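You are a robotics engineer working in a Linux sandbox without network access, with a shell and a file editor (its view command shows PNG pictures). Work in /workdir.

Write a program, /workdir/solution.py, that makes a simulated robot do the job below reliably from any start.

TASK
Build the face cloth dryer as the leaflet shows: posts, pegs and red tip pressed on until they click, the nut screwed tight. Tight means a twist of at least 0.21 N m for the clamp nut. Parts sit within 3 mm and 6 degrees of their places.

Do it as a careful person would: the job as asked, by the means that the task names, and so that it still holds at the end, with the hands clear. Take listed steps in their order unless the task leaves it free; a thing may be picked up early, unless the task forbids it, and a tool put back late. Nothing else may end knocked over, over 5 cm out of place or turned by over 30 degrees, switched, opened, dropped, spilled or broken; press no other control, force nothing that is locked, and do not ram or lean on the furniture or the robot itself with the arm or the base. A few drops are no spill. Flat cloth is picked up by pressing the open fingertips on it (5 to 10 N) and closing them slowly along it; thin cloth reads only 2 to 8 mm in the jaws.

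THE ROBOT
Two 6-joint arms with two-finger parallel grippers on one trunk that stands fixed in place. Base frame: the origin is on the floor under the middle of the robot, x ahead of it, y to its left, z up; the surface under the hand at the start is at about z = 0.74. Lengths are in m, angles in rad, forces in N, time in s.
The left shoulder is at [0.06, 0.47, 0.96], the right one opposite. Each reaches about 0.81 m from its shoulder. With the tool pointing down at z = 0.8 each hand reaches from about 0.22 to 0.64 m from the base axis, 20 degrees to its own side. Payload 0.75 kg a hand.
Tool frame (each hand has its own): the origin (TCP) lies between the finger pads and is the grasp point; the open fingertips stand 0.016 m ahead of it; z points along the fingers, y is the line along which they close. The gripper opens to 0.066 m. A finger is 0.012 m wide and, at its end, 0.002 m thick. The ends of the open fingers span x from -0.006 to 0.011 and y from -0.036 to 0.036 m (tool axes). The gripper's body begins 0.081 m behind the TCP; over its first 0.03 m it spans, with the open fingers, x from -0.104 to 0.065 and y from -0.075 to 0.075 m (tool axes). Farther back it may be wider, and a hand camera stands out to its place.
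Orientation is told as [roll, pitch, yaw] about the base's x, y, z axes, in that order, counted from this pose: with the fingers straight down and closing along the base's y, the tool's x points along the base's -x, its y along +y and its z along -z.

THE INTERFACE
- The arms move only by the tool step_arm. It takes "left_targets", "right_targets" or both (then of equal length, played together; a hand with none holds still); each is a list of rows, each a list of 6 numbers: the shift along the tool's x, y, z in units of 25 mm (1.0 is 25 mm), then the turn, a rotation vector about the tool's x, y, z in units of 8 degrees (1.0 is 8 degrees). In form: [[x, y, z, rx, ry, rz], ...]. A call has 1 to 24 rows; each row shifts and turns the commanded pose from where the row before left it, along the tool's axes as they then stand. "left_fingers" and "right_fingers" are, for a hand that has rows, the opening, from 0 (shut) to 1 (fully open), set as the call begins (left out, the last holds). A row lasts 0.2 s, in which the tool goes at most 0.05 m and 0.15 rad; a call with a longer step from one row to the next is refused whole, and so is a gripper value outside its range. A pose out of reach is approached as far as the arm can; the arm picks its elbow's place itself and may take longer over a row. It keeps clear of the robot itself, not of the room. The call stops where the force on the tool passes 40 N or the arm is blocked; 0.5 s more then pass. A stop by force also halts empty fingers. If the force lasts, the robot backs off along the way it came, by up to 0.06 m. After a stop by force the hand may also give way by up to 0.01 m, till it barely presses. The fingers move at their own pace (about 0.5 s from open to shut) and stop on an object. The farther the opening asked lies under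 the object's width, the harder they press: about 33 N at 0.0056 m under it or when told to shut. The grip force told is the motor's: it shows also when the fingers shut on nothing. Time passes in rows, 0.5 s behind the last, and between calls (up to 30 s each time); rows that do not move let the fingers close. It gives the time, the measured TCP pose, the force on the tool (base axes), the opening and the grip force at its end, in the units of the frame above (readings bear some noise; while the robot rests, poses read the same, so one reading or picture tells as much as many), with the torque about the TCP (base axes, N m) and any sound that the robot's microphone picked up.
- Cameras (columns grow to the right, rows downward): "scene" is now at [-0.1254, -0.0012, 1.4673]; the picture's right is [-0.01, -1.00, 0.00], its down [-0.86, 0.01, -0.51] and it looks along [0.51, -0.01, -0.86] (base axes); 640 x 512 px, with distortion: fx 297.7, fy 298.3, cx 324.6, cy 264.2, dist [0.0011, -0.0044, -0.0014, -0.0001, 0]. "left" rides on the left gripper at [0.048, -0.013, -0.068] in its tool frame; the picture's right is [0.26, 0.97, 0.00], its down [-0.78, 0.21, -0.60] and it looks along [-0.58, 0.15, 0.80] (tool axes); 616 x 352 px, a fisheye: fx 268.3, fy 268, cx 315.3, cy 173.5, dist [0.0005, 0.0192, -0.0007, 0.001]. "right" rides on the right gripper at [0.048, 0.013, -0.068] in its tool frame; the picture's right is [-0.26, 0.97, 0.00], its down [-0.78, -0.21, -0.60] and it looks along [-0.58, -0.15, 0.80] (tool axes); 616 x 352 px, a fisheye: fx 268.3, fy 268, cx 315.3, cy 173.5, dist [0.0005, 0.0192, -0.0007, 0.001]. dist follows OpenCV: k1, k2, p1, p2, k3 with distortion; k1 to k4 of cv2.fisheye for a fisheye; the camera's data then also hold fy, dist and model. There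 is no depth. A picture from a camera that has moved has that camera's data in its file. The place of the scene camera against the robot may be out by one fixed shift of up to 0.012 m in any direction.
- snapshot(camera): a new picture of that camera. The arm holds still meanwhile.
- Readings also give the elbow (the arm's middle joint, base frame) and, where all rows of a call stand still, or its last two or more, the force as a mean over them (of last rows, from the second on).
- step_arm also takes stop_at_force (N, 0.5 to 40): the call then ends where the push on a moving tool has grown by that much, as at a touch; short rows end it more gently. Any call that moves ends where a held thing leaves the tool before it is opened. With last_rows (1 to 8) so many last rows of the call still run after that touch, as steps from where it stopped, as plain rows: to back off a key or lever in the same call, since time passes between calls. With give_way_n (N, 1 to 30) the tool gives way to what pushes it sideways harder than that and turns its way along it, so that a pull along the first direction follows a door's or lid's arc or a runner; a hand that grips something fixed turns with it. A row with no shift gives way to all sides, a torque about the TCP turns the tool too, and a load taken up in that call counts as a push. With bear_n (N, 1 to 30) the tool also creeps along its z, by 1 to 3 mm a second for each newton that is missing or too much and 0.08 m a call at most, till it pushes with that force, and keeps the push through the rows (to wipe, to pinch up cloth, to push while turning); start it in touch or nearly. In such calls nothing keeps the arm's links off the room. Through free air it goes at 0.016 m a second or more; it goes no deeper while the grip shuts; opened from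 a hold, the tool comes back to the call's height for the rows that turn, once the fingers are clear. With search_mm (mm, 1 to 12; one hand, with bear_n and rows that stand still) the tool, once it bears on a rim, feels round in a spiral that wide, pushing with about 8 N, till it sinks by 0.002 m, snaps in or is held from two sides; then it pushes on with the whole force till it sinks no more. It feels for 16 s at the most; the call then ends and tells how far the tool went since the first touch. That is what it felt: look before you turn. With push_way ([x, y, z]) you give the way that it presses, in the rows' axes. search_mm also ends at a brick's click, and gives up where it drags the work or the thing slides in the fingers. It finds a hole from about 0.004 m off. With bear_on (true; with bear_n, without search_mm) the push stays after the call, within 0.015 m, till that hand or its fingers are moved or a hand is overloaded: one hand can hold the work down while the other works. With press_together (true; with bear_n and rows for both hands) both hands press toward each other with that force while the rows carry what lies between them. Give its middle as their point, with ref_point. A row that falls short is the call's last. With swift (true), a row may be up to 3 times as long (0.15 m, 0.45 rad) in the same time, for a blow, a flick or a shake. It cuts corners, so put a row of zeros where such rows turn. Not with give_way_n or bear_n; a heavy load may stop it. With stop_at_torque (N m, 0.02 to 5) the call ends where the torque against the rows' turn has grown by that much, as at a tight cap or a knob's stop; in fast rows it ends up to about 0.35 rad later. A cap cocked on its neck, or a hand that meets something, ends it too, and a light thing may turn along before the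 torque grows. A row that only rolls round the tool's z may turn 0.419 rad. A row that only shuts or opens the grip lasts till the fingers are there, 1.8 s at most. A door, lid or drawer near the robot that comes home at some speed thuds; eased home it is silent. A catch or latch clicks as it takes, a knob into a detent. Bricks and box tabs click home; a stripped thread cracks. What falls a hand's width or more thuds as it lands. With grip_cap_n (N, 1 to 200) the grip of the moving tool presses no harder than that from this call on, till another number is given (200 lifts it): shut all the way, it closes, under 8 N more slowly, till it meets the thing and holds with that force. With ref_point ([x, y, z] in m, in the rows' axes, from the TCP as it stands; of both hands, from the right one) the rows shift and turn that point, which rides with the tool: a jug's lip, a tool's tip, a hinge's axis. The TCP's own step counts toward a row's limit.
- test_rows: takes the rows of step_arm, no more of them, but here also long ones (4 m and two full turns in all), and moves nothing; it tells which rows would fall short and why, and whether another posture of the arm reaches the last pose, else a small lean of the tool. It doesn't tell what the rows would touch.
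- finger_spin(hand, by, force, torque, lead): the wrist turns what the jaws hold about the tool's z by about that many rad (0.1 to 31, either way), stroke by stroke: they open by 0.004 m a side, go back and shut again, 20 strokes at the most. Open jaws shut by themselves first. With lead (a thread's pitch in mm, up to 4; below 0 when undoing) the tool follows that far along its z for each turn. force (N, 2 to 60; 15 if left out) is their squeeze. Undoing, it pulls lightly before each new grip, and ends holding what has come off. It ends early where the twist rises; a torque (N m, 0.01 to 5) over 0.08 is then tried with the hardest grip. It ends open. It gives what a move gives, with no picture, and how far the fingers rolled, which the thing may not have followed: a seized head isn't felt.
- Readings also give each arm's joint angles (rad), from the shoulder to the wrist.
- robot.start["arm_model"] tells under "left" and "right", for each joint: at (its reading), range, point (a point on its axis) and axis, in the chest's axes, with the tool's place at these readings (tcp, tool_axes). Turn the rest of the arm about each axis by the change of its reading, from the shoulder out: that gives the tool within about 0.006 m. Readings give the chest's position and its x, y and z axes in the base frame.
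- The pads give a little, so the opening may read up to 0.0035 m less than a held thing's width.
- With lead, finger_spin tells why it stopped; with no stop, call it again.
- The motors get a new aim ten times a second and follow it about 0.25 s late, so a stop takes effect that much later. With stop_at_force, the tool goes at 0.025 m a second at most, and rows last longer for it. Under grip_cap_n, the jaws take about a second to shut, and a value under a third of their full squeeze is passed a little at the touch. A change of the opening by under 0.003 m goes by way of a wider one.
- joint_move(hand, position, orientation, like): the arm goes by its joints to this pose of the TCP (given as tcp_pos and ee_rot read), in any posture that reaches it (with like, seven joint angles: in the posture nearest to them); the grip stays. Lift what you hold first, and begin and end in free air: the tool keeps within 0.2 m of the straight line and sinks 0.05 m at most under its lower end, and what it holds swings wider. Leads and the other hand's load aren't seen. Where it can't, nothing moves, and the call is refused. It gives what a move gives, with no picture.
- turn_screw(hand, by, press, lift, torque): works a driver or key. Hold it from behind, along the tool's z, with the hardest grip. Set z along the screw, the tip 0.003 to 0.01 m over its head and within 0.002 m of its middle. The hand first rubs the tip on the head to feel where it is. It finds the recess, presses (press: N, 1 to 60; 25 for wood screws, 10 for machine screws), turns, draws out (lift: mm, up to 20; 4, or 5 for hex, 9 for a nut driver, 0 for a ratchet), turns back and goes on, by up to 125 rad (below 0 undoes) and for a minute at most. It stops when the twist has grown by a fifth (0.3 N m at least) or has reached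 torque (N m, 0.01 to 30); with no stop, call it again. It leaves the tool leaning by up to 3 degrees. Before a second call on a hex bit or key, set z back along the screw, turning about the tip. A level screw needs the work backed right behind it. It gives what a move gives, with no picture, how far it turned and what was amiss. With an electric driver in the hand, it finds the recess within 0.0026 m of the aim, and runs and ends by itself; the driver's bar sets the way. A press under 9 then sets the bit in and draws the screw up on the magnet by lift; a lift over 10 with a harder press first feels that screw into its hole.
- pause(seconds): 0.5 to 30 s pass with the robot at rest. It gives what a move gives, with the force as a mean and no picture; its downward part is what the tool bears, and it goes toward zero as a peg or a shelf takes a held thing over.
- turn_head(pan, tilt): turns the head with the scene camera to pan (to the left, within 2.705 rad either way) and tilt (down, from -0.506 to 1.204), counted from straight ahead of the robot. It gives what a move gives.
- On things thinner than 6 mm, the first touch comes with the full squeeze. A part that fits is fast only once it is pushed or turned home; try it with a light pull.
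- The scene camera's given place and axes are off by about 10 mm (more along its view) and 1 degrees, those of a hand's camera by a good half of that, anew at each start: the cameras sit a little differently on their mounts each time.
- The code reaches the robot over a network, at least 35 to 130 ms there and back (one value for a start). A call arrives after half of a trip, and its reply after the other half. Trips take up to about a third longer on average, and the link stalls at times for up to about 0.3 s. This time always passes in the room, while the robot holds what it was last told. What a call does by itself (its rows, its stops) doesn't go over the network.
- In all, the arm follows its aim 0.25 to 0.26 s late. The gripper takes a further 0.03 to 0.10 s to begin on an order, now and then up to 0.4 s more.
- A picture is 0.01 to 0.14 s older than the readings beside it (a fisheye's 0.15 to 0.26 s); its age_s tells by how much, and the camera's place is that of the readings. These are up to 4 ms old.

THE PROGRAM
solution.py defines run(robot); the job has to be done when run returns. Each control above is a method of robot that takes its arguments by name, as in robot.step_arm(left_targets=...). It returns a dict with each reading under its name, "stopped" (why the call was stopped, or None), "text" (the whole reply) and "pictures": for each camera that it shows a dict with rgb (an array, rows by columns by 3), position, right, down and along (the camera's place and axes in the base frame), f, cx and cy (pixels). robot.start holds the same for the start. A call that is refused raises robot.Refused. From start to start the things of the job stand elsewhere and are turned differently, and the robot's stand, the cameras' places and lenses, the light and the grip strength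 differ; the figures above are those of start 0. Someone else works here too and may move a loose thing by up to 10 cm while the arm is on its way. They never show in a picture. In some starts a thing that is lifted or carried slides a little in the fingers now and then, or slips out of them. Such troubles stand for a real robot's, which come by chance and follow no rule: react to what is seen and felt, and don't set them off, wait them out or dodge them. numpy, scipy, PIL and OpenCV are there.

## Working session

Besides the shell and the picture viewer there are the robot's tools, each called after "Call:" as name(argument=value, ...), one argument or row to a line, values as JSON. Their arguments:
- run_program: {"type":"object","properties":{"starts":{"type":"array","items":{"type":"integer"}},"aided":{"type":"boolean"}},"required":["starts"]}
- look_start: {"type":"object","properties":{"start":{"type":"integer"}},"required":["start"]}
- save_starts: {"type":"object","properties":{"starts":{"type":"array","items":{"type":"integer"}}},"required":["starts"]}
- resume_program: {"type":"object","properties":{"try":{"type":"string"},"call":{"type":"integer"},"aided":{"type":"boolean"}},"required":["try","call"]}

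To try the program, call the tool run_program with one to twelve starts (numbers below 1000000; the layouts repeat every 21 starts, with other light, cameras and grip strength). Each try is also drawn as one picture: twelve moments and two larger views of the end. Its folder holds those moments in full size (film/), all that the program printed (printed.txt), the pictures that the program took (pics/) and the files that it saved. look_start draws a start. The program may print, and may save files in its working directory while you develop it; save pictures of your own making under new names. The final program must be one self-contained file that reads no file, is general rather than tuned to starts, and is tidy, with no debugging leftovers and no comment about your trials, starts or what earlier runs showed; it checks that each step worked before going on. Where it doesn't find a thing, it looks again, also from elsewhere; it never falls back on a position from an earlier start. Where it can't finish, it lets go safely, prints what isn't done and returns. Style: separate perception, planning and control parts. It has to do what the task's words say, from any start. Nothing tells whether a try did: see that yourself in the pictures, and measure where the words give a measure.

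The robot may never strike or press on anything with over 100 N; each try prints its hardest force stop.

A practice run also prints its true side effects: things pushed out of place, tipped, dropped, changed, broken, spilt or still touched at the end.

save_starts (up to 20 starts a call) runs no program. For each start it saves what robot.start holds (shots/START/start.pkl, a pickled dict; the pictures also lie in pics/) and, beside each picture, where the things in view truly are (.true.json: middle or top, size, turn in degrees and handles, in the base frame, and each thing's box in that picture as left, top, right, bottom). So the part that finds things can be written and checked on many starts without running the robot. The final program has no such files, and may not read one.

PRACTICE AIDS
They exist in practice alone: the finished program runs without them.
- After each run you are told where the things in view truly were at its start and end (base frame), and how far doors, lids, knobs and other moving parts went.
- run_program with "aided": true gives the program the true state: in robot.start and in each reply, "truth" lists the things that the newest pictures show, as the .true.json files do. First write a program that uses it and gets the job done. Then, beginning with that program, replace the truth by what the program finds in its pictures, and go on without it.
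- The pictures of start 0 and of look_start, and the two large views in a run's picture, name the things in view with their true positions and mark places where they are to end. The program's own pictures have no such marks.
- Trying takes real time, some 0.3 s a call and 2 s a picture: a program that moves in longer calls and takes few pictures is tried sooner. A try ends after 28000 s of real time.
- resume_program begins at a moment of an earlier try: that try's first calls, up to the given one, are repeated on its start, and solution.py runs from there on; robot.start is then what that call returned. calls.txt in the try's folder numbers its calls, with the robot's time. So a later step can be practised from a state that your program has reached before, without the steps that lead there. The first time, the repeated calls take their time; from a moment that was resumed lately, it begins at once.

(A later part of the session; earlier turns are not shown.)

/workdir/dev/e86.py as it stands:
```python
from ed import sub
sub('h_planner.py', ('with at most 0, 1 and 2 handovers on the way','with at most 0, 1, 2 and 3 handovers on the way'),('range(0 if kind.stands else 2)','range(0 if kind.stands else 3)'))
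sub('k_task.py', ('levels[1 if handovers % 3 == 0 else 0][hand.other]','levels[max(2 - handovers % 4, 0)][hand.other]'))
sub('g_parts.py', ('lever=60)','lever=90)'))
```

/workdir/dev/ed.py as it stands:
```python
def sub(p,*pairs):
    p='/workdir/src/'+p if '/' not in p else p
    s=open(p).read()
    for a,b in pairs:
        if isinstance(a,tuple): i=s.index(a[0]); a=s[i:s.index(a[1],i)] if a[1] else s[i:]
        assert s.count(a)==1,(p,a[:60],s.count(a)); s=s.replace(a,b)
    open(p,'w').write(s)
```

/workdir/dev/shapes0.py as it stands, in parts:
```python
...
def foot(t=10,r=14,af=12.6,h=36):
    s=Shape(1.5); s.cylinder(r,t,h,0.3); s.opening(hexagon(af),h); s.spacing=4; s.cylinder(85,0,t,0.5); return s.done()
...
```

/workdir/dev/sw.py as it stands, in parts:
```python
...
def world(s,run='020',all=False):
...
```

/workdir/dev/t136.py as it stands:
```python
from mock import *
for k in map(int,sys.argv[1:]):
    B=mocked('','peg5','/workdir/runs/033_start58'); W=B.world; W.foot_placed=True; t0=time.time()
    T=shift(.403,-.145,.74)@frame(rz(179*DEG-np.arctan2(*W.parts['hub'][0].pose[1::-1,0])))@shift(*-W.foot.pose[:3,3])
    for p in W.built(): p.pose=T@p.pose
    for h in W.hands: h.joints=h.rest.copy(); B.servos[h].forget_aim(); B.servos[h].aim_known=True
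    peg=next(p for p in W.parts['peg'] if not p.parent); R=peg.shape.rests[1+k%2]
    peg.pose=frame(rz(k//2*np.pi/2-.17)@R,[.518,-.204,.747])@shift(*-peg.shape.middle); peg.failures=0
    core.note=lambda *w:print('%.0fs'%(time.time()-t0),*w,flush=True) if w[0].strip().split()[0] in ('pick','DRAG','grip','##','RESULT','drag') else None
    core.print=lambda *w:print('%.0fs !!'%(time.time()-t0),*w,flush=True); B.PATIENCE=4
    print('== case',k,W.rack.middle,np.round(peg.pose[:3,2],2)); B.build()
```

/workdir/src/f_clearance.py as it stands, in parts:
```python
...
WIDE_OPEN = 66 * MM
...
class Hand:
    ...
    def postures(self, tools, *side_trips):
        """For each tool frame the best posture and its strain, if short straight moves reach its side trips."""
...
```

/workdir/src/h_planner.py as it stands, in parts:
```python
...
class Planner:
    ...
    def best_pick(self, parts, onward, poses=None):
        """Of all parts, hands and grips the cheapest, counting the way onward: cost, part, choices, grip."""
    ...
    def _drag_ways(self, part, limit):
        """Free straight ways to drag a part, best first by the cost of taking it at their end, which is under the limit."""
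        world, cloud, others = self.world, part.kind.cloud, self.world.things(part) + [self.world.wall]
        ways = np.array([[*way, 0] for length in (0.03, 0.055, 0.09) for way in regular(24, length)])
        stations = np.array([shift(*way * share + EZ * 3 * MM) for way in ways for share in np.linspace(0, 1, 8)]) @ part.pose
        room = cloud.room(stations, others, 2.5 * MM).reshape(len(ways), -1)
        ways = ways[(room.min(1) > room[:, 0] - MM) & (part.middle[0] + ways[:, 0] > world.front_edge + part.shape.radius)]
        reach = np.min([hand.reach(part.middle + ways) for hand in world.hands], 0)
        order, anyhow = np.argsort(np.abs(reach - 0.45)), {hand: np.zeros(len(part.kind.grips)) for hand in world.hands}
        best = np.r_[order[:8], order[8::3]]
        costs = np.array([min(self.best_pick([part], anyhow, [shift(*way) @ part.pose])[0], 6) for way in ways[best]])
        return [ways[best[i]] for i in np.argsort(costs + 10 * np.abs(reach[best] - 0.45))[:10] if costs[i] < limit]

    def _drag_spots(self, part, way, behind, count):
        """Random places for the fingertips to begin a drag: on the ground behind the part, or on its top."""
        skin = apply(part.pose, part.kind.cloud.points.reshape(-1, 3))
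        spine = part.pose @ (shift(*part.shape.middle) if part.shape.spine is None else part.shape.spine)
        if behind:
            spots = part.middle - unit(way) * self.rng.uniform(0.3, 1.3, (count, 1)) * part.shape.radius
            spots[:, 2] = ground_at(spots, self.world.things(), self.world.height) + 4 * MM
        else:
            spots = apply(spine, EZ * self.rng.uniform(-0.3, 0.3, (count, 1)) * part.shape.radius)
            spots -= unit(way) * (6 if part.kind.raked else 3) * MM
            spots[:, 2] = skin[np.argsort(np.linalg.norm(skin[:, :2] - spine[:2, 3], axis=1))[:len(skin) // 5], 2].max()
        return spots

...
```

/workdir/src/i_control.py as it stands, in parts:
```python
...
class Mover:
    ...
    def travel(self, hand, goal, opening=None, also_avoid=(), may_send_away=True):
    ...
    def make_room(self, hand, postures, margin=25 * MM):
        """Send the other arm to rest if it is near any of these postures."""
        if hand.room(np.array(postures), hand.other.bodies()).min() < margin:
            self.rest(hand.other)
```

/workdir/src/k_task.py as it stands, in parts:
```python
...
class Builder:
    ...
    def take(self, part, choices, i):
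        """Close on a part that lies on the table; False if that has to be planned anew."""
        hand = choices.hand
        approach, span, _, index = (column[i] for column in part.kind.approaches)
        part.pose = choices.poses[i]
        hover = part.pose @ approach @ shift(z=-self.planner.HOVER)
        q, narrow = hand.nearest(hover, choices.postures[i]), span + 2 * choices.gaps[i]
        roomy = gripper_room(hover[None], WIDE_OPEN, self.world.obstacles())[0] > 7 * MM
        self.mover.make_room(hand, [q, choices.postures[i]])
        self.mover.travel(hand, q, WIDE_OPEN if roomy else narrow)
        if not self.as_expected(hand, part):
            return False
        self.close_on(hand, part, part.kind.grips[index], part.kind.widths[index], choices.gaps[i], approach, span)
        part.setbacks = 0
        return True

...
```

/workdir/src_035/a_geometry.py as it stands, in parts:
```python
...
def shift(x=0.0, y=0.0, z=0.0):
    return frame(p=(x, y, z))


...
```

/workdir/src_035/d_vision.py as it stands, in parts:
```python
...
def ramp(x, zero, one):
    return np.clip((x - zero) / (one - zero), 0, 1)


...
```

View /workdir/v/100.png

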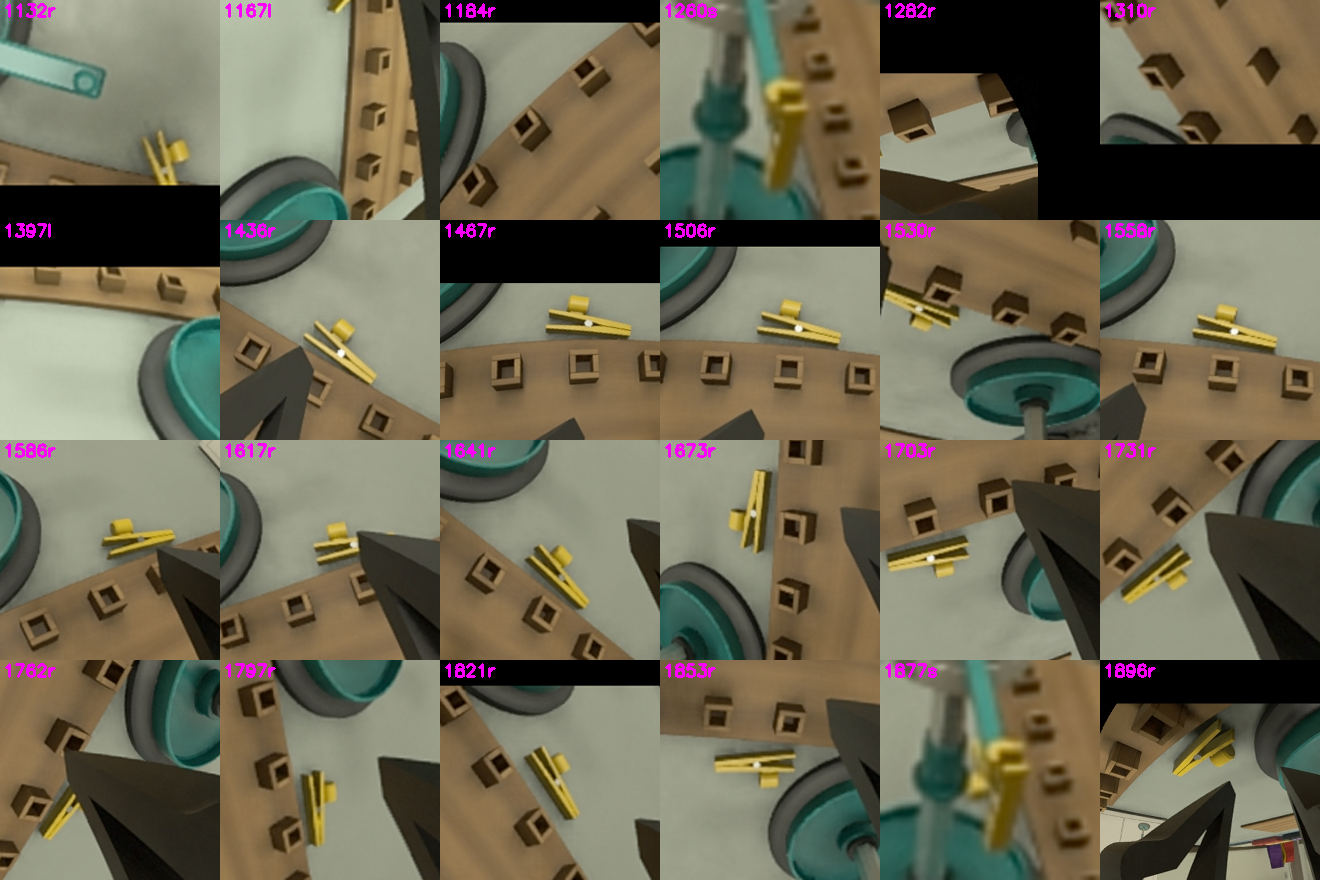

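```bash
cd /workdir/dev; python - <<'E'
from ed import sub
sub('h_planner.py',
(("""        order, anyhow = np.argsort(np.abs(reach - 0.45))""","""    def _drag_spots("""),
"""        from_dryer = np.linalg.norm((part.middle + ways - world.foot.middle)[:, :2], axis=1)
        unhandy = 10 * np.abs(reach - 0.45) + 5 * world.foot_placed * ramp(from_dryer, 0.24, 0.06)
        order, anyhow = np.argsort(unhandy), {hand: np.zeros(len(part.kind.grips)) for hand in world.hands}
        best = np.r_[order[:8], order[8::3]]
        costs = np.array([min(self.best_pick([part], anyhow, [shift(*way) @ part.pose])[0], 6) for way in ways[best]])
        return [ways[best[i]] for i in np.argsort(costs + unhandy[best])[:10] if costs[i] < limit]

"""))
sub('k_task.py',
("""        self.mover.make_room(hand, [q, choices.postures[i]])
        self.mover.travel(hand, q, WIDE_OPEN if roomy else narrow)
""","""        try:
            self.mover.make_room(hand, [q, choices.postures[i]])
            self.mover.travel(hand, q, WIDE_OPEN if roomy else narrow)
        except Trouble:
            part.failures += 1
            raise
"""))
E
grep -n 'def ramp' -A3 ../src/a_geometry.py; (timeout 55 python t136.py 1 2 3 > /tmp/a.txt 2>&1 &); timeout 55 python t136.py 6 7 5 4 > /tmp/b.txt 2>&1; cat /tmp/a.txt /tmp/b.txt | cut -c1-110; grep -n 'class Picture' -A75 ../src/d_vision.py
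```

```text
== case 1 [ 0.517 -0.36   0.752] [0.27 0.96 0.01]
1s  pick peg inf None [[inf, 0.53], [1.7, 0.53], [1.7, 0.53], [1.7, 0.53]]
3s DRAG peg [ 0.518 -0.204  0.747] [0.09 0.   0.  ]
3s  pick peg 3.41 right [[inf, 0.53], [1.7, 0.53], [1.7, 0.53], [1.7, 0.53]]
3s   grip peg right miss [-0. -0.  0.] width 30.3/30.3
4s   grip peg left miss [-0.  0.  0.] width 9.8/9.8
4s   grip peg right miss [ 0.  0. -0.] width 30.3/30.3
5s !! the dryer is built
== case 2 [ 0.517 -0.36   0.752] [ 1.   -0.06  0.01]
1s  pick peg inf None [[inf, 0.53], [1.7, 0.53], [1.7, 0.53], [1.7, 0.53]]
2s DRAG peg [ 0.518 -0.204  0.747] [0.09 0.   0.  ]
2s  pick peg 3.49 right [[inf, 0.53], [1.7, 0.53], [1.7, 0.53], [1.7, 0.53]]
2s   grip peg right miss [0. 0. 0.] width 13.7/13.7
3s   grip peg left miss [-0.  0. -0.] width 9.8/9.8
3s   grip peg right miss [-0. -0. -0.] width 30.3/30.3
3s !! the dryer is built
== case 3 [ 0.517 -0.36   0.752] [-0.96  0.27  0.01]
1s  pick peg inf None [[inf, 0.53], [1.7, 0.53], [1.7, 0.53], [1.7, 0.53]]
2s DRAG peg [ 0.518 -0.204  0.747] [0.087 0.023 0.   ]
2s  pick peg 2.90 right [[inf, 0.53], [1.7, 0.53], [1.7, 0.53], [1.7, 0.53]]
3s   grip peg right miss [0. 0. 0.] width 13.7/13.7
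3s   grip peg left miss [ 0. -0.  0.] width 9.8/9.8
4s   grip peg right miss [-0.  0. -0.] width 30.3/30.3
4s !! the dryer is built
== case 6 [ 0.517 -0.36   0.752] [-1.    0.06  0.01]
1s  pick peg inf None [[inf, 0.53], [1.7, 0.53], [1.7, 0.53], [1.7, 0.53]]
3s DRAG peg [ 0.518 -0.204  0.747] [0.09 0.   0.  ]
3s  pick peg inf None [[inf, 0.53], [1.7, 0.53], [1.7, 0.53], [1.7, 0.53]]
4s DRAG peg [ 0.608 -0.204  0.747] [-0.053  0.014  0.   ]
4s  pick peg inf None [[inf, 0.53], [1.7, 0.53], [1.7, 0.53], [1.7, 0.53]]
5s DRAG peg [ 0.555 -0.19   0.747] [0.055 0.    0.   ]
5s  pick peg inf None [[inf, 0.53], [1.7, 0.53], [1.7, 0.53], [1.7, 0.53]]
6s DRAG peg [ 0.61  -0.19   0.747] [-0.09  0.    0.  ]
6s  pick peg inf None [[inf, 0.53], [1.7, 0.53], [1.7, 0.53], [1.7, 0.53]]
8s DRAG peg [ 0.52  -0.19   0.747] [0.087 0.023 0.   ]
8s  pick peg inf None [[inf, 0.53], [1.7, 0.53], [1.7, 0.53], [1.7, 0.53]]
15s DRAG peg [ 0.607 -0.166  0.747] [-0.026 -0.015  0.   ]
15s  pick peg inf None [[inf, 0.53], [1.7, 0.53], [1.7, 0.53], [1.7, 0.53]]
17s DRAG peg [ 0.581 -0.181  0.747] [-0.053  0.014  0.   ]
17s  pick peg inf None [[inf, 0.53], [1.7, 0.53], [1.7, 0.53], [1.7, 0.53]]
21s DRAG peg [ 0.528 -0.167  0.747] [ 0.053 -0.014  0.   ]
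21s  pick peg inf None [[inf, 0.53], [1.7, 0.53], [1.7, 0.53], [1.7, 0.53]]
23s DRAG peg [ 0.581 -0.181  0.747] [-0.053  0.014  0.   ]
23s  pick peg inf None [[inf, 0.53], [1.7, 0.53], [1.7, 0.53], [1.7, 0.53]]
25s DRAG peg [ 0.528 -0.167  0.747] [0.078 0.045 0.   ]
25s !! trying again: the peg could not be brought into a good grip
25s  pick peg inf None [[inf, 0.53], [1.7, 0.53], [1.7, 0.53], [1.7, 0.53]]
34s DRAG peg [ 0.606 -0.122  0.747] None
34s !! trying again: there is no way to take the peg
34s  pick peg inf None [[inf, 0.53], [1.7, 0.53], [1.7, 0.53], [1.7, 0.53]]
44s DRAG peg [ 0.606 -0.122  0.747] None
44s !! trying again: there is no way to take the peg
44s  pick peg inf None [[inf, 0.53], [1.7, 0.53], [1.7, 0.53], [1.7, 0.53]]
53s DRAG peg [ 0.606 -0.122  0.747] None
53s !! trying again: there is no way to take the peg
53s !! not done: peg (1 to go)
61:class Picture:
62-    """A picture with its lens, its colours, and the parts of the robot that are in the way."""
63-
64-    def __init__(self, data, rig, joints_read=None, opening=0.0, other_hands=()):
65-        self.rgb, self.rig, self.joints_read, self.opening = data["rgb"], rig, joints_read, opening
66-        self.focal = np.array([data["f"], data.get("fy", data["f"])])
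67-        self.middle = np.array([data["cx"], data["cy"]])
68-        self.warp, self.fisheye = np.array(data["dist"]), data["model"] == "fisheye"
69-        self.size = np.array(self.rgb.shape[1::-1])
70-        self.other_hands = list(other_hands)
71-        self.jitter = np.zeros(6)
72-        self.luma_chroma = cv2.cvtColor(self.rgb.astype(np.float32), cv2.COLOR_RGB2YCrCb)
73-        self.refresh()
74-
75-    def refresh(self):
76-        """Redo what depends on the rig: the colour maps and the mask of the hand's own fingers."""
77-        self._colours, self._nearness = {}, None
78-        self.in_lens = np.ones(self.rgb.shape[:2], bool)
79-        if self.fisheye:
80-            lit = np.argwhere(cv2.blur(self.rgb.max(2), (3, 3)) > 30)[::7, ::-1]
81-            v, u = np.indices(self.in_lens.shape)
82-            reach = min(np.linalg.norm(lit - self.middle, axis=1).max(initial=0), 1.15 * self.focal[0]) - 6
83-            self.in_lens = np.hypot(u - self.middle[0], v - self.middle[1]) < reach
84-        self.in_lens[:3], self.in_lens[-3:], self.in_lens[:, :3], self.in_lens[:, -3:] = (False,) * 4
85-        self.clear = self.in_lens & ~self._fingers() if self.rig.chain else self.in_lens
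86-
87-    def _fingers(self):
88-        mask = np.zeros(self.rgb.shape[:2], np.uint8)
89-        for side in finger_frames(self.opening):
90-            for outline in FINGER_SKINS:
91-                seen = apply(inv(self.rig.mount) @ side, outline)
92-                pixels = self.pixels(seen[seen[:, 2] > 2 * MM])
93-                if len(pixels) > 2:
94-                    cv2.fillConvexPoly(mask, cv2.convexHull(pixels.round().astype(np.int32)), 1)
95-        return cv2.dilate(mask, np.ones((7, 7), np.uint8)) > 0
96-
97-    @property
98-    def tool(self):
99-        return nudge(self.rig.tool(self.joints_read), self.jitter)
100-
101-    @property
102-    def pose(self):
103-        return self.tool @ self.rig.mount
104-
105-    def pixels(self, points):
106-        """Where points given in the camera's frame show."""
107-        k = self.warp
108-        if self.fisheye:
109-            r = np.maximum(np.hypot(points[:, 0], points[:, 1]), 1e-9)
110-            angle = np.minimum(np.arctan2(r, points[:, 2]), 1.6)
111-            a2 = angle * angle
112-            flat = points[:, :2] * (angle * (1 + a2 * (k[0] + a2 * (k[1] + a2 * (k[2] + a2 * k[3])))) / r)[:, None]
113-        else:
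114-            x = np.clip(points[:, :2] / np.maximum(points[:, 2:], 1e-6), -2, 2)
115-            r2, xy = (x * x).sum(1, keepdims=True), x[:, :1] * x[:, 1:]
116-            flat = x * (1 + r2 * (k[0] + r2 * (k[1] + r2 * k[4]))) + 2 * xy * k[2:4] + (r2 + 2 * x * x) * k[3:1:-1]
117-        return flat * self.focal + self.middle
118-
119-    def project(self, points):
120-        return self.pixels(apply(inv(self.pose), points))
121-
122-    def lookup(self, image, pixels):
123-        at = np.clip(pixels.round().astype(int), 0, self.size - 1)
124-        return image[at[..., 1], at[..., 0]]
125-
126-    def colour(self, name):
127-        """How surely each pixel has this colour, from 0 to 1, against the table's own shade."""
128-        if name not in self._colours:
129-            self._colours = dict(list(self._colours.items())[-2:])
130-            level = (cv2.GaussianBlur(self.rgb.astype(np.float32), (0, 0), 0.6) + 4) / self.rig.white.astype(np.float32)
131-            red, blue = np.log(level[..., 0] / level[..., 1]), np.log(level[..., 2] / level[..., 1])
132-            light, plain = level.mean(2), ramp(np.hypot(red, blue), 0.4, 0.25)
133-            self._colours[name] = {
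134-                "teal": lambda: ramp(red, -0.15, -0.5) * ramp(blue, -0.7, -0.4) * ramp(level[..., 1], 0.08, 0.16),
135-                "yellow": lambda: ramp(blue + 1.5 * red, -0.15, -0.55) * ramp(red, -0.1, 0.05) * ramp(light, 0.1, 0.2),
136-                "red": lambda: ramp(red + 0.7 * np.minimum(blue, 0), 0.25, 0.6) * ramp(level[..., 0], 0.15, 0.3),
```

```bash
cd /workdir/dev; python build.py; cd ..; python -c "import solution; print('ok')"; cp -r src src_036; cp solution.py built_036.py; wc -l solution.py; diff built_035.py solution.py; free -m; ps aux --sort=-%mem | head -5
```

```text
unused in _mask {'free'}
3677 lines; longest 135 ; over 130: 19
ok
3677 solution.py
2171c2171,2173
<         order, anyhow = np.argsort(np.abs(reach - 0.45)), {hand: np.zeros(len(part.kind.grips)) for hand in world.hands}
---
>         from_dryer = np.linalg.norm((part.middle + ways - world.foot.middle)[:, :2], axis=1)
>         unhandy = 10 * np.abs(reach - 0.45) + 5 * world.foot_placed * ramp(from_dryer, 0.24, 0.06)
>         order, anyhow = np.argsort(unhandy), {hand: np.zeros(len(part.kind.grips)) for hand in world.hands}
2174c2176
<         return [ways[best[i]] for i in np.argsort(costs + 10 * np.abs(reach[best] - 0.45))[:10] if costs[i] < limit]
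---
>         return [ways[best[i]] for i in np.argsort(costs + unhandy[best])[:10] if costs[i] < limit]
3009,3010c3011,3016
<         self.mover.make_room(hand, [q, choices.postures[i]])
<         self.mover.travel(hand, q, WIDE_OPEN if roomy else narrow)
---
>         try:
>             self.mover.make_room(hand, [q, choices.postures[i]])
>             self.mover.travel(hand, q, WIDE_OPEN if roomy else narrow)
>         except Trouble:
>             part.failures += 1
>             raise
               total        used        free      shared  buff/cache   available
Mem:            3984         423        3340          13         468        3560
Swap:              0           0           0
USER       PID %CPU %MEM    VSZ   RSS TTY      STAT START   TIME COMMAND
root         1  0.5  0.3  69364 15584 ?        S<Ll Dec22   4:50 /process_api --firecracker-init --addr 0.0.0.0:2024 --max-ws-buffer-size 32768 --block-local-connections --log-vsock-port 5002 --control-vsock-port 5001 --listen-vsock-port 2024 --tcp-readiness-only --auth-required
agent    11959  0.0  0.1   7112  4232 ?        R    03:45   0:00 ps aux --sort=-%mem
agent      986  0.0  0.0   5960  3432 ?        Ss   Dec22   0:01 bash /dev/fd/3
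```

Call:
run_program(
  starts=[110,111,112,113,114],
)

```text
start 110: the program ran to its end; ended at 1958 s after 1174 calls; force stops 0; side effects: none; picture: runs/036_start110/film.png
truly, at the start (base frame, m): dryer foot middle [0.521, -0.012, 0.758], turned 98.0 degrees; drip dish middle [0.563, 0.342, 0.757], turned -91.0 degrees; arm hub middle [0.631, 0.198, 0.766], turned -89.0 degrees; dryer arm middle [0.579, -0.329, 0.753], turned -89.0 degrees; dryer arm middle [0.597, -0.206, 0.766], turned 136.0 degrees; dryer arm middle [0.341, 0.024, 0.745], turned 11.0 degrees; dryer arm middle [0.314, -0.26, 0.753], turned 173.0 degrees; dryer arm middle [0.505, -0.135, 0.745], turned -169.0 degrees; dryer arm middle [0.417, -0.272, 0.753], turned 66.0 degrees; hub cover middle [0.369, 0.156, 0.756], turned 111.0 degrees; short post middle [0.439, 0.388, 0.814], turned -91.0 degrees; post coupler middle [0.474, 0.466, 0.759], turned -178.0 degrees; threaded post middle [0.438, 0.328, 0.829], turned -91.0 degrees; hanging peg middle [0.357, -0.117, 0.747], turned 142.0 degrees; hanging peg middle [0.547, -0.455, 0.752], turned 35.0 degrees; hanging peg middle [0.474, -0.379, 0.78], turned 60.0 degrees
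truly, at the end (base frame, m): dryer foot middle [0.337, 0.072, 0.758], turned 99.0 degrees; drip dish middle [0.336, 0.073, 0.761], turned -128.0 degrees; arm hub middle [0.337, 0.072, 1.002], turned -142.0 degrees; dryer arm middle [0.407, 0.044, 1.007], turned -21.0 degrees; dryer arm middle [0.278, 0.026, 1.007], turned -142.0 degrees; dryer arm middle [0.395, 0.12, 1.007], turned 40.0 degrees; dryer arm middle [0.267, 0.1, 1.007], turned 158.0 degrees; dryer arm middle [0.347, -0.002, 1.007], turned -82.0 degrees; dryer arm middle [0.326, 0.147, 1.007], turned 98.0 degrees; hub cover middle [0.336, 0.072, 1.022], turned -39.0 degrees; short post middle [0.337, 0.072, 0.821], turned -82.0 degrees; post coupler middle [0.337, 0.072, 0.89], turned 158.0 degrees; threaded post middle [0.337, 0.072, 0.973], turned 99.0 degrees; hanging peg middle [0.216, 0.121, 1.011], turned 157.0 degrees; hanging peg middle [0.319, 0.201, 1.011], turned 98.0 degrees; hanging peg middle [0.235, -0.008, 1.011], turned -141.0 degrees
trying again: the nut is not where it was seen
the nut slipped out of the left hand
a view is left out: there is no free way for the left arm
a view is left out: there is no free way for the left arm
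a view is left out: there is no free way for the right arm
a view is left out: there is no free way for the right arm
a view is left out: there is no free way for the right arm
the dryer is built

start 111: the program ran to its end; ended at 2104 s after 1416 calls; force stops 0; side effects: none; picture: runs/036_start111/film.png
truly, at the start (base frame, m): dryer foot middle [0.454, 0.017, 0.758], turned -92.0 degrees; drip dish middle [0.599, 0.411, 0.757], turned -92.0 degrees; arm hub middle [0.636, 0.016, 0.758], turned 139.0 degrees; dryer arm middle [0.333, -0.252, 0.766], turned -90.0 degrees; dryer arm middle [0.309, 0.0, 0.745], turned 73.0 degrees; dryer arm middle [0.424, -0.244, 0.753], turned -176.0 degrees; dryer arm middle [0.325, -0.125, 0.745], turned 90.0 degrees; dryer arm middle [0.512, -0.153, 0.748], turned 24.0 degrees; dryer arm middle [0.593, -0.252, 0.766], turned -90.0 degrees; hub cover middle [0.501, 0.201, 0.756], turned -94.0 degrees; short post middle [0.427, 0.42, 0.814], turned -91.0 degrees; post coupler middle [0.554, 0.303, 0.767], turned 29.0 degrees; threaded post middle [0.427, 0.36, 0.829], turned -91.0 degrees; hanging peg middle [0.623, -0.36, 0.753], turned 138.0 degrees; hanging peg middle [0.29, -0.441, 0.75], turned 42.0 degrees; hanging peg middle [0.412, -0.462, 0.75], turned -51.0 degrees
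truly, at the end (base frame, m): dryer foot middle [0.338, 0.095, 0.758], turned -103.0 degrees; drip dish middle [0.338, 0.095, 0.761], turned -145.0 degrees; arm hub middle [0.338, 0.095, 1.002], turned 136.0 degrees; dryer arm middle [0.266, 0.074, 1.007], turned -164.0 degrees; dryer arm middle [0.411, 0.115, 1.007], turned 16.0 degrees; dryer arm middle [0.359, 0.167, 1.007], turned 73.0 degrees; dryer arm middle [0.285, 0.147, 1.007], turned 136.0 degrees; dryer arm middle [0.392, 0.042, 1.007], turned -44.0 degrees; dryer arm middle [0.319, 0.022, 1.007], turned -105.0 degrees; hub cover middle [0.338, 0.095, 1.022], turned -76.0 degrees; short post middle [0.338, 0.095, 0.821], turned -104.0 degrees; post coupler middle [0.338, 0.095, 0.89], turned -44.0 degrees; threaded post middle [0.338, 0.095, 0.973], turned 77.0 degrees; hanging peg middle [0.431, 0.004, 1.01], turned -44.0 degrees; hanging peg middle [0.305, -0.031, 1.012], turned -104.0 degrees; hanging peg middle [0.246, 0.186, 1.01], turned 136.0 degrees
the nut has slipped in the left hand
the nut slipped out of the left hand
trying again: the hands cannot meet to pass the peg
trying again: the fingers do not come round the peg
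the dryer is built

start 112: the program ran to its end; ended at 2001 s after 1267 calls; force stops 0; side effects: none; picture: runs/036_start112/film.png
truly, at the start (base frame, m): dryer foot middle [0.554, -0.036, 0.758], turned -176.0 degrees; drip dish middle [0.625, 0.318, 0.757], turned -115.0 degrees; arm hub middle [0.668, 0.14, 0.766], turned 142.0 degrees; dryer arm middle [0.588, -0.177, 0.745], turned 11.0 degrees; dryer arm middle [0.369, -0.171, 0.745], turned 7.0 degrees; dryer arm middle [0.536, -0.495, 0.753], turned -40.0 degrees; dryer arm middle [0.414, -0.306, 0.753], turned 176.0 degrees; dryer arm middle [0.525, -0.3, 0.753], turned -8.0 degrees; dryer arm middle [0.478, -0.467, 0.753], turned -76.0 degrees; hub cover middle [0.527, 0.114, 0.756], turned 91.0 degrees; short post middle [0.482, 0.332, 0.814], turned -89.0 degrees; post coupler middle [0.424, 0.131, 0.767], turned 93.0 degrees; threaded post middle [0.484, 0.272, 0.829], turned -89.0 degrees; hanging peg middle [0.381, -0.522, 0.75], turned 148.0 degrees; hanging peg middle [0.321, -0.496, 0.749], turned -80.0 degrees; hanging peg middle [0.62, -0.234, 0.755], turned -36.0 degrees
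truly, at the end (base frame, m): dryer foot middle [0.403, -0.143, 0.758], turned -176.0 degrees; drip dish middle [0.403, -0.144, 0.761], turned -90.0 degrees; arm hub middle [0.403, -0.143, 1.002], turned 67.0 degrees; dryer arm middle [0.449, -0.203, 1.007], turned -52.0 degrees; dryer arm middle [0.357, -0.083, 1.007], turned 128.0 degrees; dryer arm middle [0.478, -0.135, 1.007], turned 6.0 degrees; dryer arm middle [0.374, -0.212, 1.007], turned -113.0 degrees; dryer arm middle [0.328, -0.152, 1.007], turned -173.0 degrees; dryer arm middle [0.432, -0.074, 1.007], turned 67.0 degrees; hub cover middle [0.403, -0.143, 1.022], turned 96.0 degrees; short post middle [0.403, -0.143, 0.821], turned -56.0 degrees; post coupler middle [0.403, -0.143, 0.89], turned 67.0 degrees; threaded post middle [0.403, -0.143, 0.973], turned -112.0 degrees; hanging peg middle [0.324, -0.04, 1.01], turned 128.0 degrees; hanging peg middle [0.454, -0.023, 1.011], turned 68.0 degrees; hanging peg middle [0.532, -0.13, 1.011], turned 6.0 degrees
the nut has slipped in the right hand
trying again: the peg is not seen in the right hand
trying again: the peg is not seen in the right hand
trying again: the peg slipped out of the right hand
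the dryer is built

start 113: the program ran to its end; ended at 1088 s after 559 calls; force stops 0; side effects: none; picture: runs/036_start113/film.png
truly, at the start (base frame, m): dryer foot middle [0.407, -0.102, 0.758], turned 170.0 degrees; drip dish middle [0.621, 0.237, 0.757], turned -128.0 degrees; arm hub middle [0.368, 0.071, 0.763], turned 77.0 degrees; dryer arm middle [0.312, -0.335, 0.742], turned 58.0 degrees; dryer arm middle [0.435, -0.306, 0.766], turned -90.0 degrees; dryer arm middle [0.507, -0.522, 0.751], turned 60.0 degrees; dryer arm middle [0.538, -0.103, 0.745], turned -87.0 degrees; dryer arm middle [0.616, -0.137, 0.751], turned 85.0 degrees; dryer arm middle [0.643, -0.086, 0.745], turned 1.0 degrees; hub cover middle [0.477, 0.441, 0.748], turned 178.0 degrees; short post middle [0.484, 0.328, 0.814], turned -90.0 degrees; post coupler middle [0.42, 0.161, 0.767], turned -34.0 degrees; threaded post middle [0.484, 0.268, 0.829], turned -90.0 degrees; hanging peg middle [0.562, -0.374, 0.755], turned 127.0 degrees; hanging peg middle [0.639, -0.512, 0.752], turned 8.0 degrees; hanging peg middle [0.477, -0.484, 0.755], turned -130.0 degrees
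truly, at the end (base frame, m): dryer foot middle [0.394, -0.132, 0.758], turned 174.0 degrees; drip dish middle [0.394, -0.131, 0.761], turned -111.0 degrees; arm hub middle [0.367, 0.071, 0.763], turned 78.0 degrees; dryer arm middle [0.312, -0.335, 0.742], turned 58.0 degrees; dryer arm middle [0.435, -0.306, 0.766], turned -90.0 degrees; dryer arm middle [0.507, -0.522, 0.751], turned 60.0 degrees; dryer arm middle [0.433, -0.57, 0.745], turned -30.0 degrees; dryer arm middle [0.587, -0.087, 0.745], turned 117.0 degrees; dryer arm middle [0.435, -0.39, 0.753], turned 0.0 degrees; hub cover middle [0.55, -0.571, 0.748], turned 132.0 degrees; short post middle [0.394, -0.132, 0.821], turned -6.0 degrees; post coupler middle [0.37, -0.165, 0.775], turned -64.0 degrees; threaded post middle [0.445, 0.253, 0.757], turned 168.0 degrees; hanging peg middle [0.536, -0.39, 0.755], turned 127.0 degrees; hanging peg middle [0.639, -0.512, 0.752], turned 8.0 degrees; hanging peg middle [0.477, -0.484, 0.755], turned -131.0 degrees
trying again: the threaded post and the coupler are not seen as expected
trying again: the threaded post and the coupler are not seen as expected
trying again: the threaded post and the coupler are not seen as expected
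trying again: the threaded post and the coupler are not seen as expected
trying again: the threaded post and the coupler are not seen as expected
trying again: the threaded post and the coupler are not seen as expected
trying again: the threaded post and the coupler are not seen as expected
trying again: the threaded post and the coupler are not seen as expected
trying again: the threaded post and the coupler are not seen as expected
trying again: the threaded post and the coupler are not seen as expected
trying again: the threaded post and the coupler are not seen as expected
trying again: the threaded post and the coupler are not seen as expected
not done: threaded post (1 to go), hub (1 to go), arm (6 to go), cover (1 to go), nut (1 to go), red tip (1 to go), peg (6 to go)

start 114: the program ran to its end; ended at 2485 s after 1423 calls; force stops 0; side effects: none; picture: runs/036_start114/film.png
truly, at the start (base frame, m): dryer foot middle [0.492, -0.198, 0.758], turned -91.0 degrees; drip dish middle [0.583, 0.141, 0.757], turned 31.0 degrees; arm hub middle [0.592, -0.036, 0.766], turned 142.0 degrees; dryer arm middle [0.281, -0.648, 0.745], turned 88.0 degrees; dryer arm middle [0.332, -0.168, 0.745], turned 83.0 degrees; dryer arm middle [0.545, -0.463, 0.753], turned -147.0 degrees; dryer arm middle [0.629, -0.378, 0.745], turned 110.0 degrees; dryer arm middle [0.474, -0.635, 0.753], turned 46.0 degrees; dryer arm middle [0.626, -0.233, 0.745], turned 75.0 degrees; hub cover middle [0.331, -0.036, 0.756], turned 60.0 degrees; short post middle [0.417, 0.171, 0.814], turned -90.0 degrees; post coupler middle [0.37, -0.276, 0.759], turned 99.0 degrees; threaded post middle [0.417, 0.111, 0.829], turned -90.0 degrees; hanging peg middle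 [0.327, -0.345, 0.747], turned -151.0 degrees; hanging peg middle [0.434, -0.536, 0.755], turned 149.0 degrees; hanging peg middle [0.603, -0.547, 0.755], turned 78.0 degrees
truly, at the end (base frame, m): dryer foot middle [0.348, -0.153, 0.758], turned -95.0 degrees; drip dish middle [0.348, -0.153, 0.761], turned 8.0 degrees; arm hub middle [0.348, -0.153, 1.002], turned 146.0 degrees; dryer arm middle [0.41, -0.196, 1.007], turned -35.0 degrees; dryer arm middle [0.286, -0.111, 1.007], turned 146.0 degrees; dryer arm middle [0.28, -0.185, 1.007], turned -155.0 degrees; dryer arm middle [0.354, -0.078, 1.007], turned 86.0 degrees; dryer arm middle [0.416, -0.121, 1.007], turned 25.0 degrees; dryer arm middle [0.342, -0.228, 1.007], turned -94.0 degrees; hub cover middle [0.348, -0.153, 1.022], turned 41.0 degrees; short post middle [0.348, -0.153, 0.821], turned -94.0 degrees; post coupler middle [0.348, -0.153, 0.89], turned 88.0 degrees; threaded post middle [0.348, -0.153, 0.973], turned -33.0 degrees; hanging peg middle [0.338, -0.283, 1.01], turned -95.0 degrees; hanging peg middle [0.24, -0.08, 1.012], turned 145.0 degrees; hanging peg middle [0.454, -0.227, 1.011], turned -34.0 degrees
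trying again: the arm slipped out of the right hand
trying again: the peg is not where it was seen
trying again: the hands cannot meet to pass the peg
the dryer is built
```

```bash
cd /workdir/runs/036_start113; ls pics | wc -l; wc -l calls.txt; cut -c1-170 calls.txt | awk 'NR>=130 && NR<=260'; grep -n "are not seen as expected" /workdir/src/*.py
```

```text
298
559 calls.txt
130 261.9 s step_arm
131 264.3 s step_arm
132 265.6 s step_arm
133 267.2 s step_arm
134 268.3 s step_arm
135 269.9 s step_arm
136 269.9 s snapshot
137 273.8 s step_arm
138 276.2 s step_arm
139 278.8 s step_arm
140 281.5 s step_arm
141 282.7 s step_arm
142 282.7 s snapshot
143 284.4 s step_arm
144 285.8 s step_arm
145 286.7 s step_arm
146 288.3 s step_arm
147 292.2 s step_arm
148 294.3 s step_arm
149 295.7 s step_arm
150 297.2 s step_arm
151 298.5 s step_arm
152 300.0 s step_arm
153 300.1 s snapshot
154 310.8 s step_arm
155 310.9 s snapshot
156 312.5 s step_arm
157 313.3 s joint_move
158 314.6 s step_arm
159 315.6 s step_arm
160 317.1 s step_arm
161 320.5 s step_arm
162 321.8 s step_arm
163 322.8 s joint_move
164 324.4 s step_arm
165 325.7 s step_arm
166 327.3 s step_arm
167 328.2 s step_arm
168 329.8 s step_arm
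169 329.8 s snapshot
170 336.6 s step_arm
171 337.5 s step_arm
172 337.5 s snapshot
173 339.2 s step_arm
174 339.9 s joint_move
175 341.3 s step_arm
176 342.1 s joint_move
177 342.8 s joint_move
178 343.8 s step_arm
179 345.3 s step_arm
180 348.0 s step_arm
181 349.6 s step_arm
182 350.7 s joint_move
183 351.8 s step_arm
184 353.2 s step_arm
185 354.7 s step_arm
186 355.6 s step_arm
187 357.2 s step_arm
188 357.2 s snapshot
189 365.9 s step_arm
190 367.7 s step_arm
191 370.7 s step_arm
192 373.5 s step_arm
193 373.5 s snapshot
194 375.1 s step_arm
195 375.9 s joint_move
196 376.7 s joint_move
197 378.0 s step_arm
198 378.9 s step_arm
199 380.5 s step_arm
200 382.1 s step_arm
201 384.7 s step_arm
202 386.0 s step_arm
203 387.4 s step_arm
204 388.3 s step_arm
205 389.9 s step_arm
206 389.9 s snapshot
207 397.8 s step_arm
208 397.9 s snapshot
209 399.6 s step_arm
210 400.9 s step_arm
211 401.9 s step_arm
212 403.4 s step_arm
213 405.9 s step_arm
214 408.6 s step_arm
215 409.9 s step_arm
216 411.5 s step_arm
217 412.4 s step_arm
218 414.0 s step_arm
219 414.0 s snapshot
220 420.9 s step_arm
221 421.7 s step_arm
222 422.6 s step_arm
223 422.6 s snapshot
224 424.4 s step_arm
225 425.7 s step_arm
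226 426.7 s step_arm
227 428.2 s step_arm
228 430.2 s step_arm
229 434.4 s step_arm
230 435.8 s step_arm
231 437.1 s step_arm
232 438.1 s step_arm
233 439.6 s step_arm
234 439.6 s snapshot
235 443.9 s step_arm
236 447.3 s step_arm
237 448.4 s step_arm
238 448.5 s snapshot
239 450.2 s step_arm
240 451.0 s joint_move
241 452.3 s step_arm
242 453.3 s step_arm
243 454.8 s step_arm
244 457.7 s step_arm
245 459.2 s step_arm
246 460.6 s step_arm
247 462.1 s step_arm
248 463.1 s step_arm
249 464.6 s step_arm
250 464.7 s snapshot
251 467.3 s step_arm
252 469.4 s step_arm
253 470.4 s step_arm
254 470.4 s snapshot
255 472.3 s step_arm
256 472.4 s snapshot
257 474.1 s step_arm
258 475.5 s step_arm
259 476.3 s joint_move
260 477.0 s joint_move
/workdir/src/k_task.py:571:            raise Trouble(f"the {part.name} and the {self.parent.name} are not seen as expected")
```

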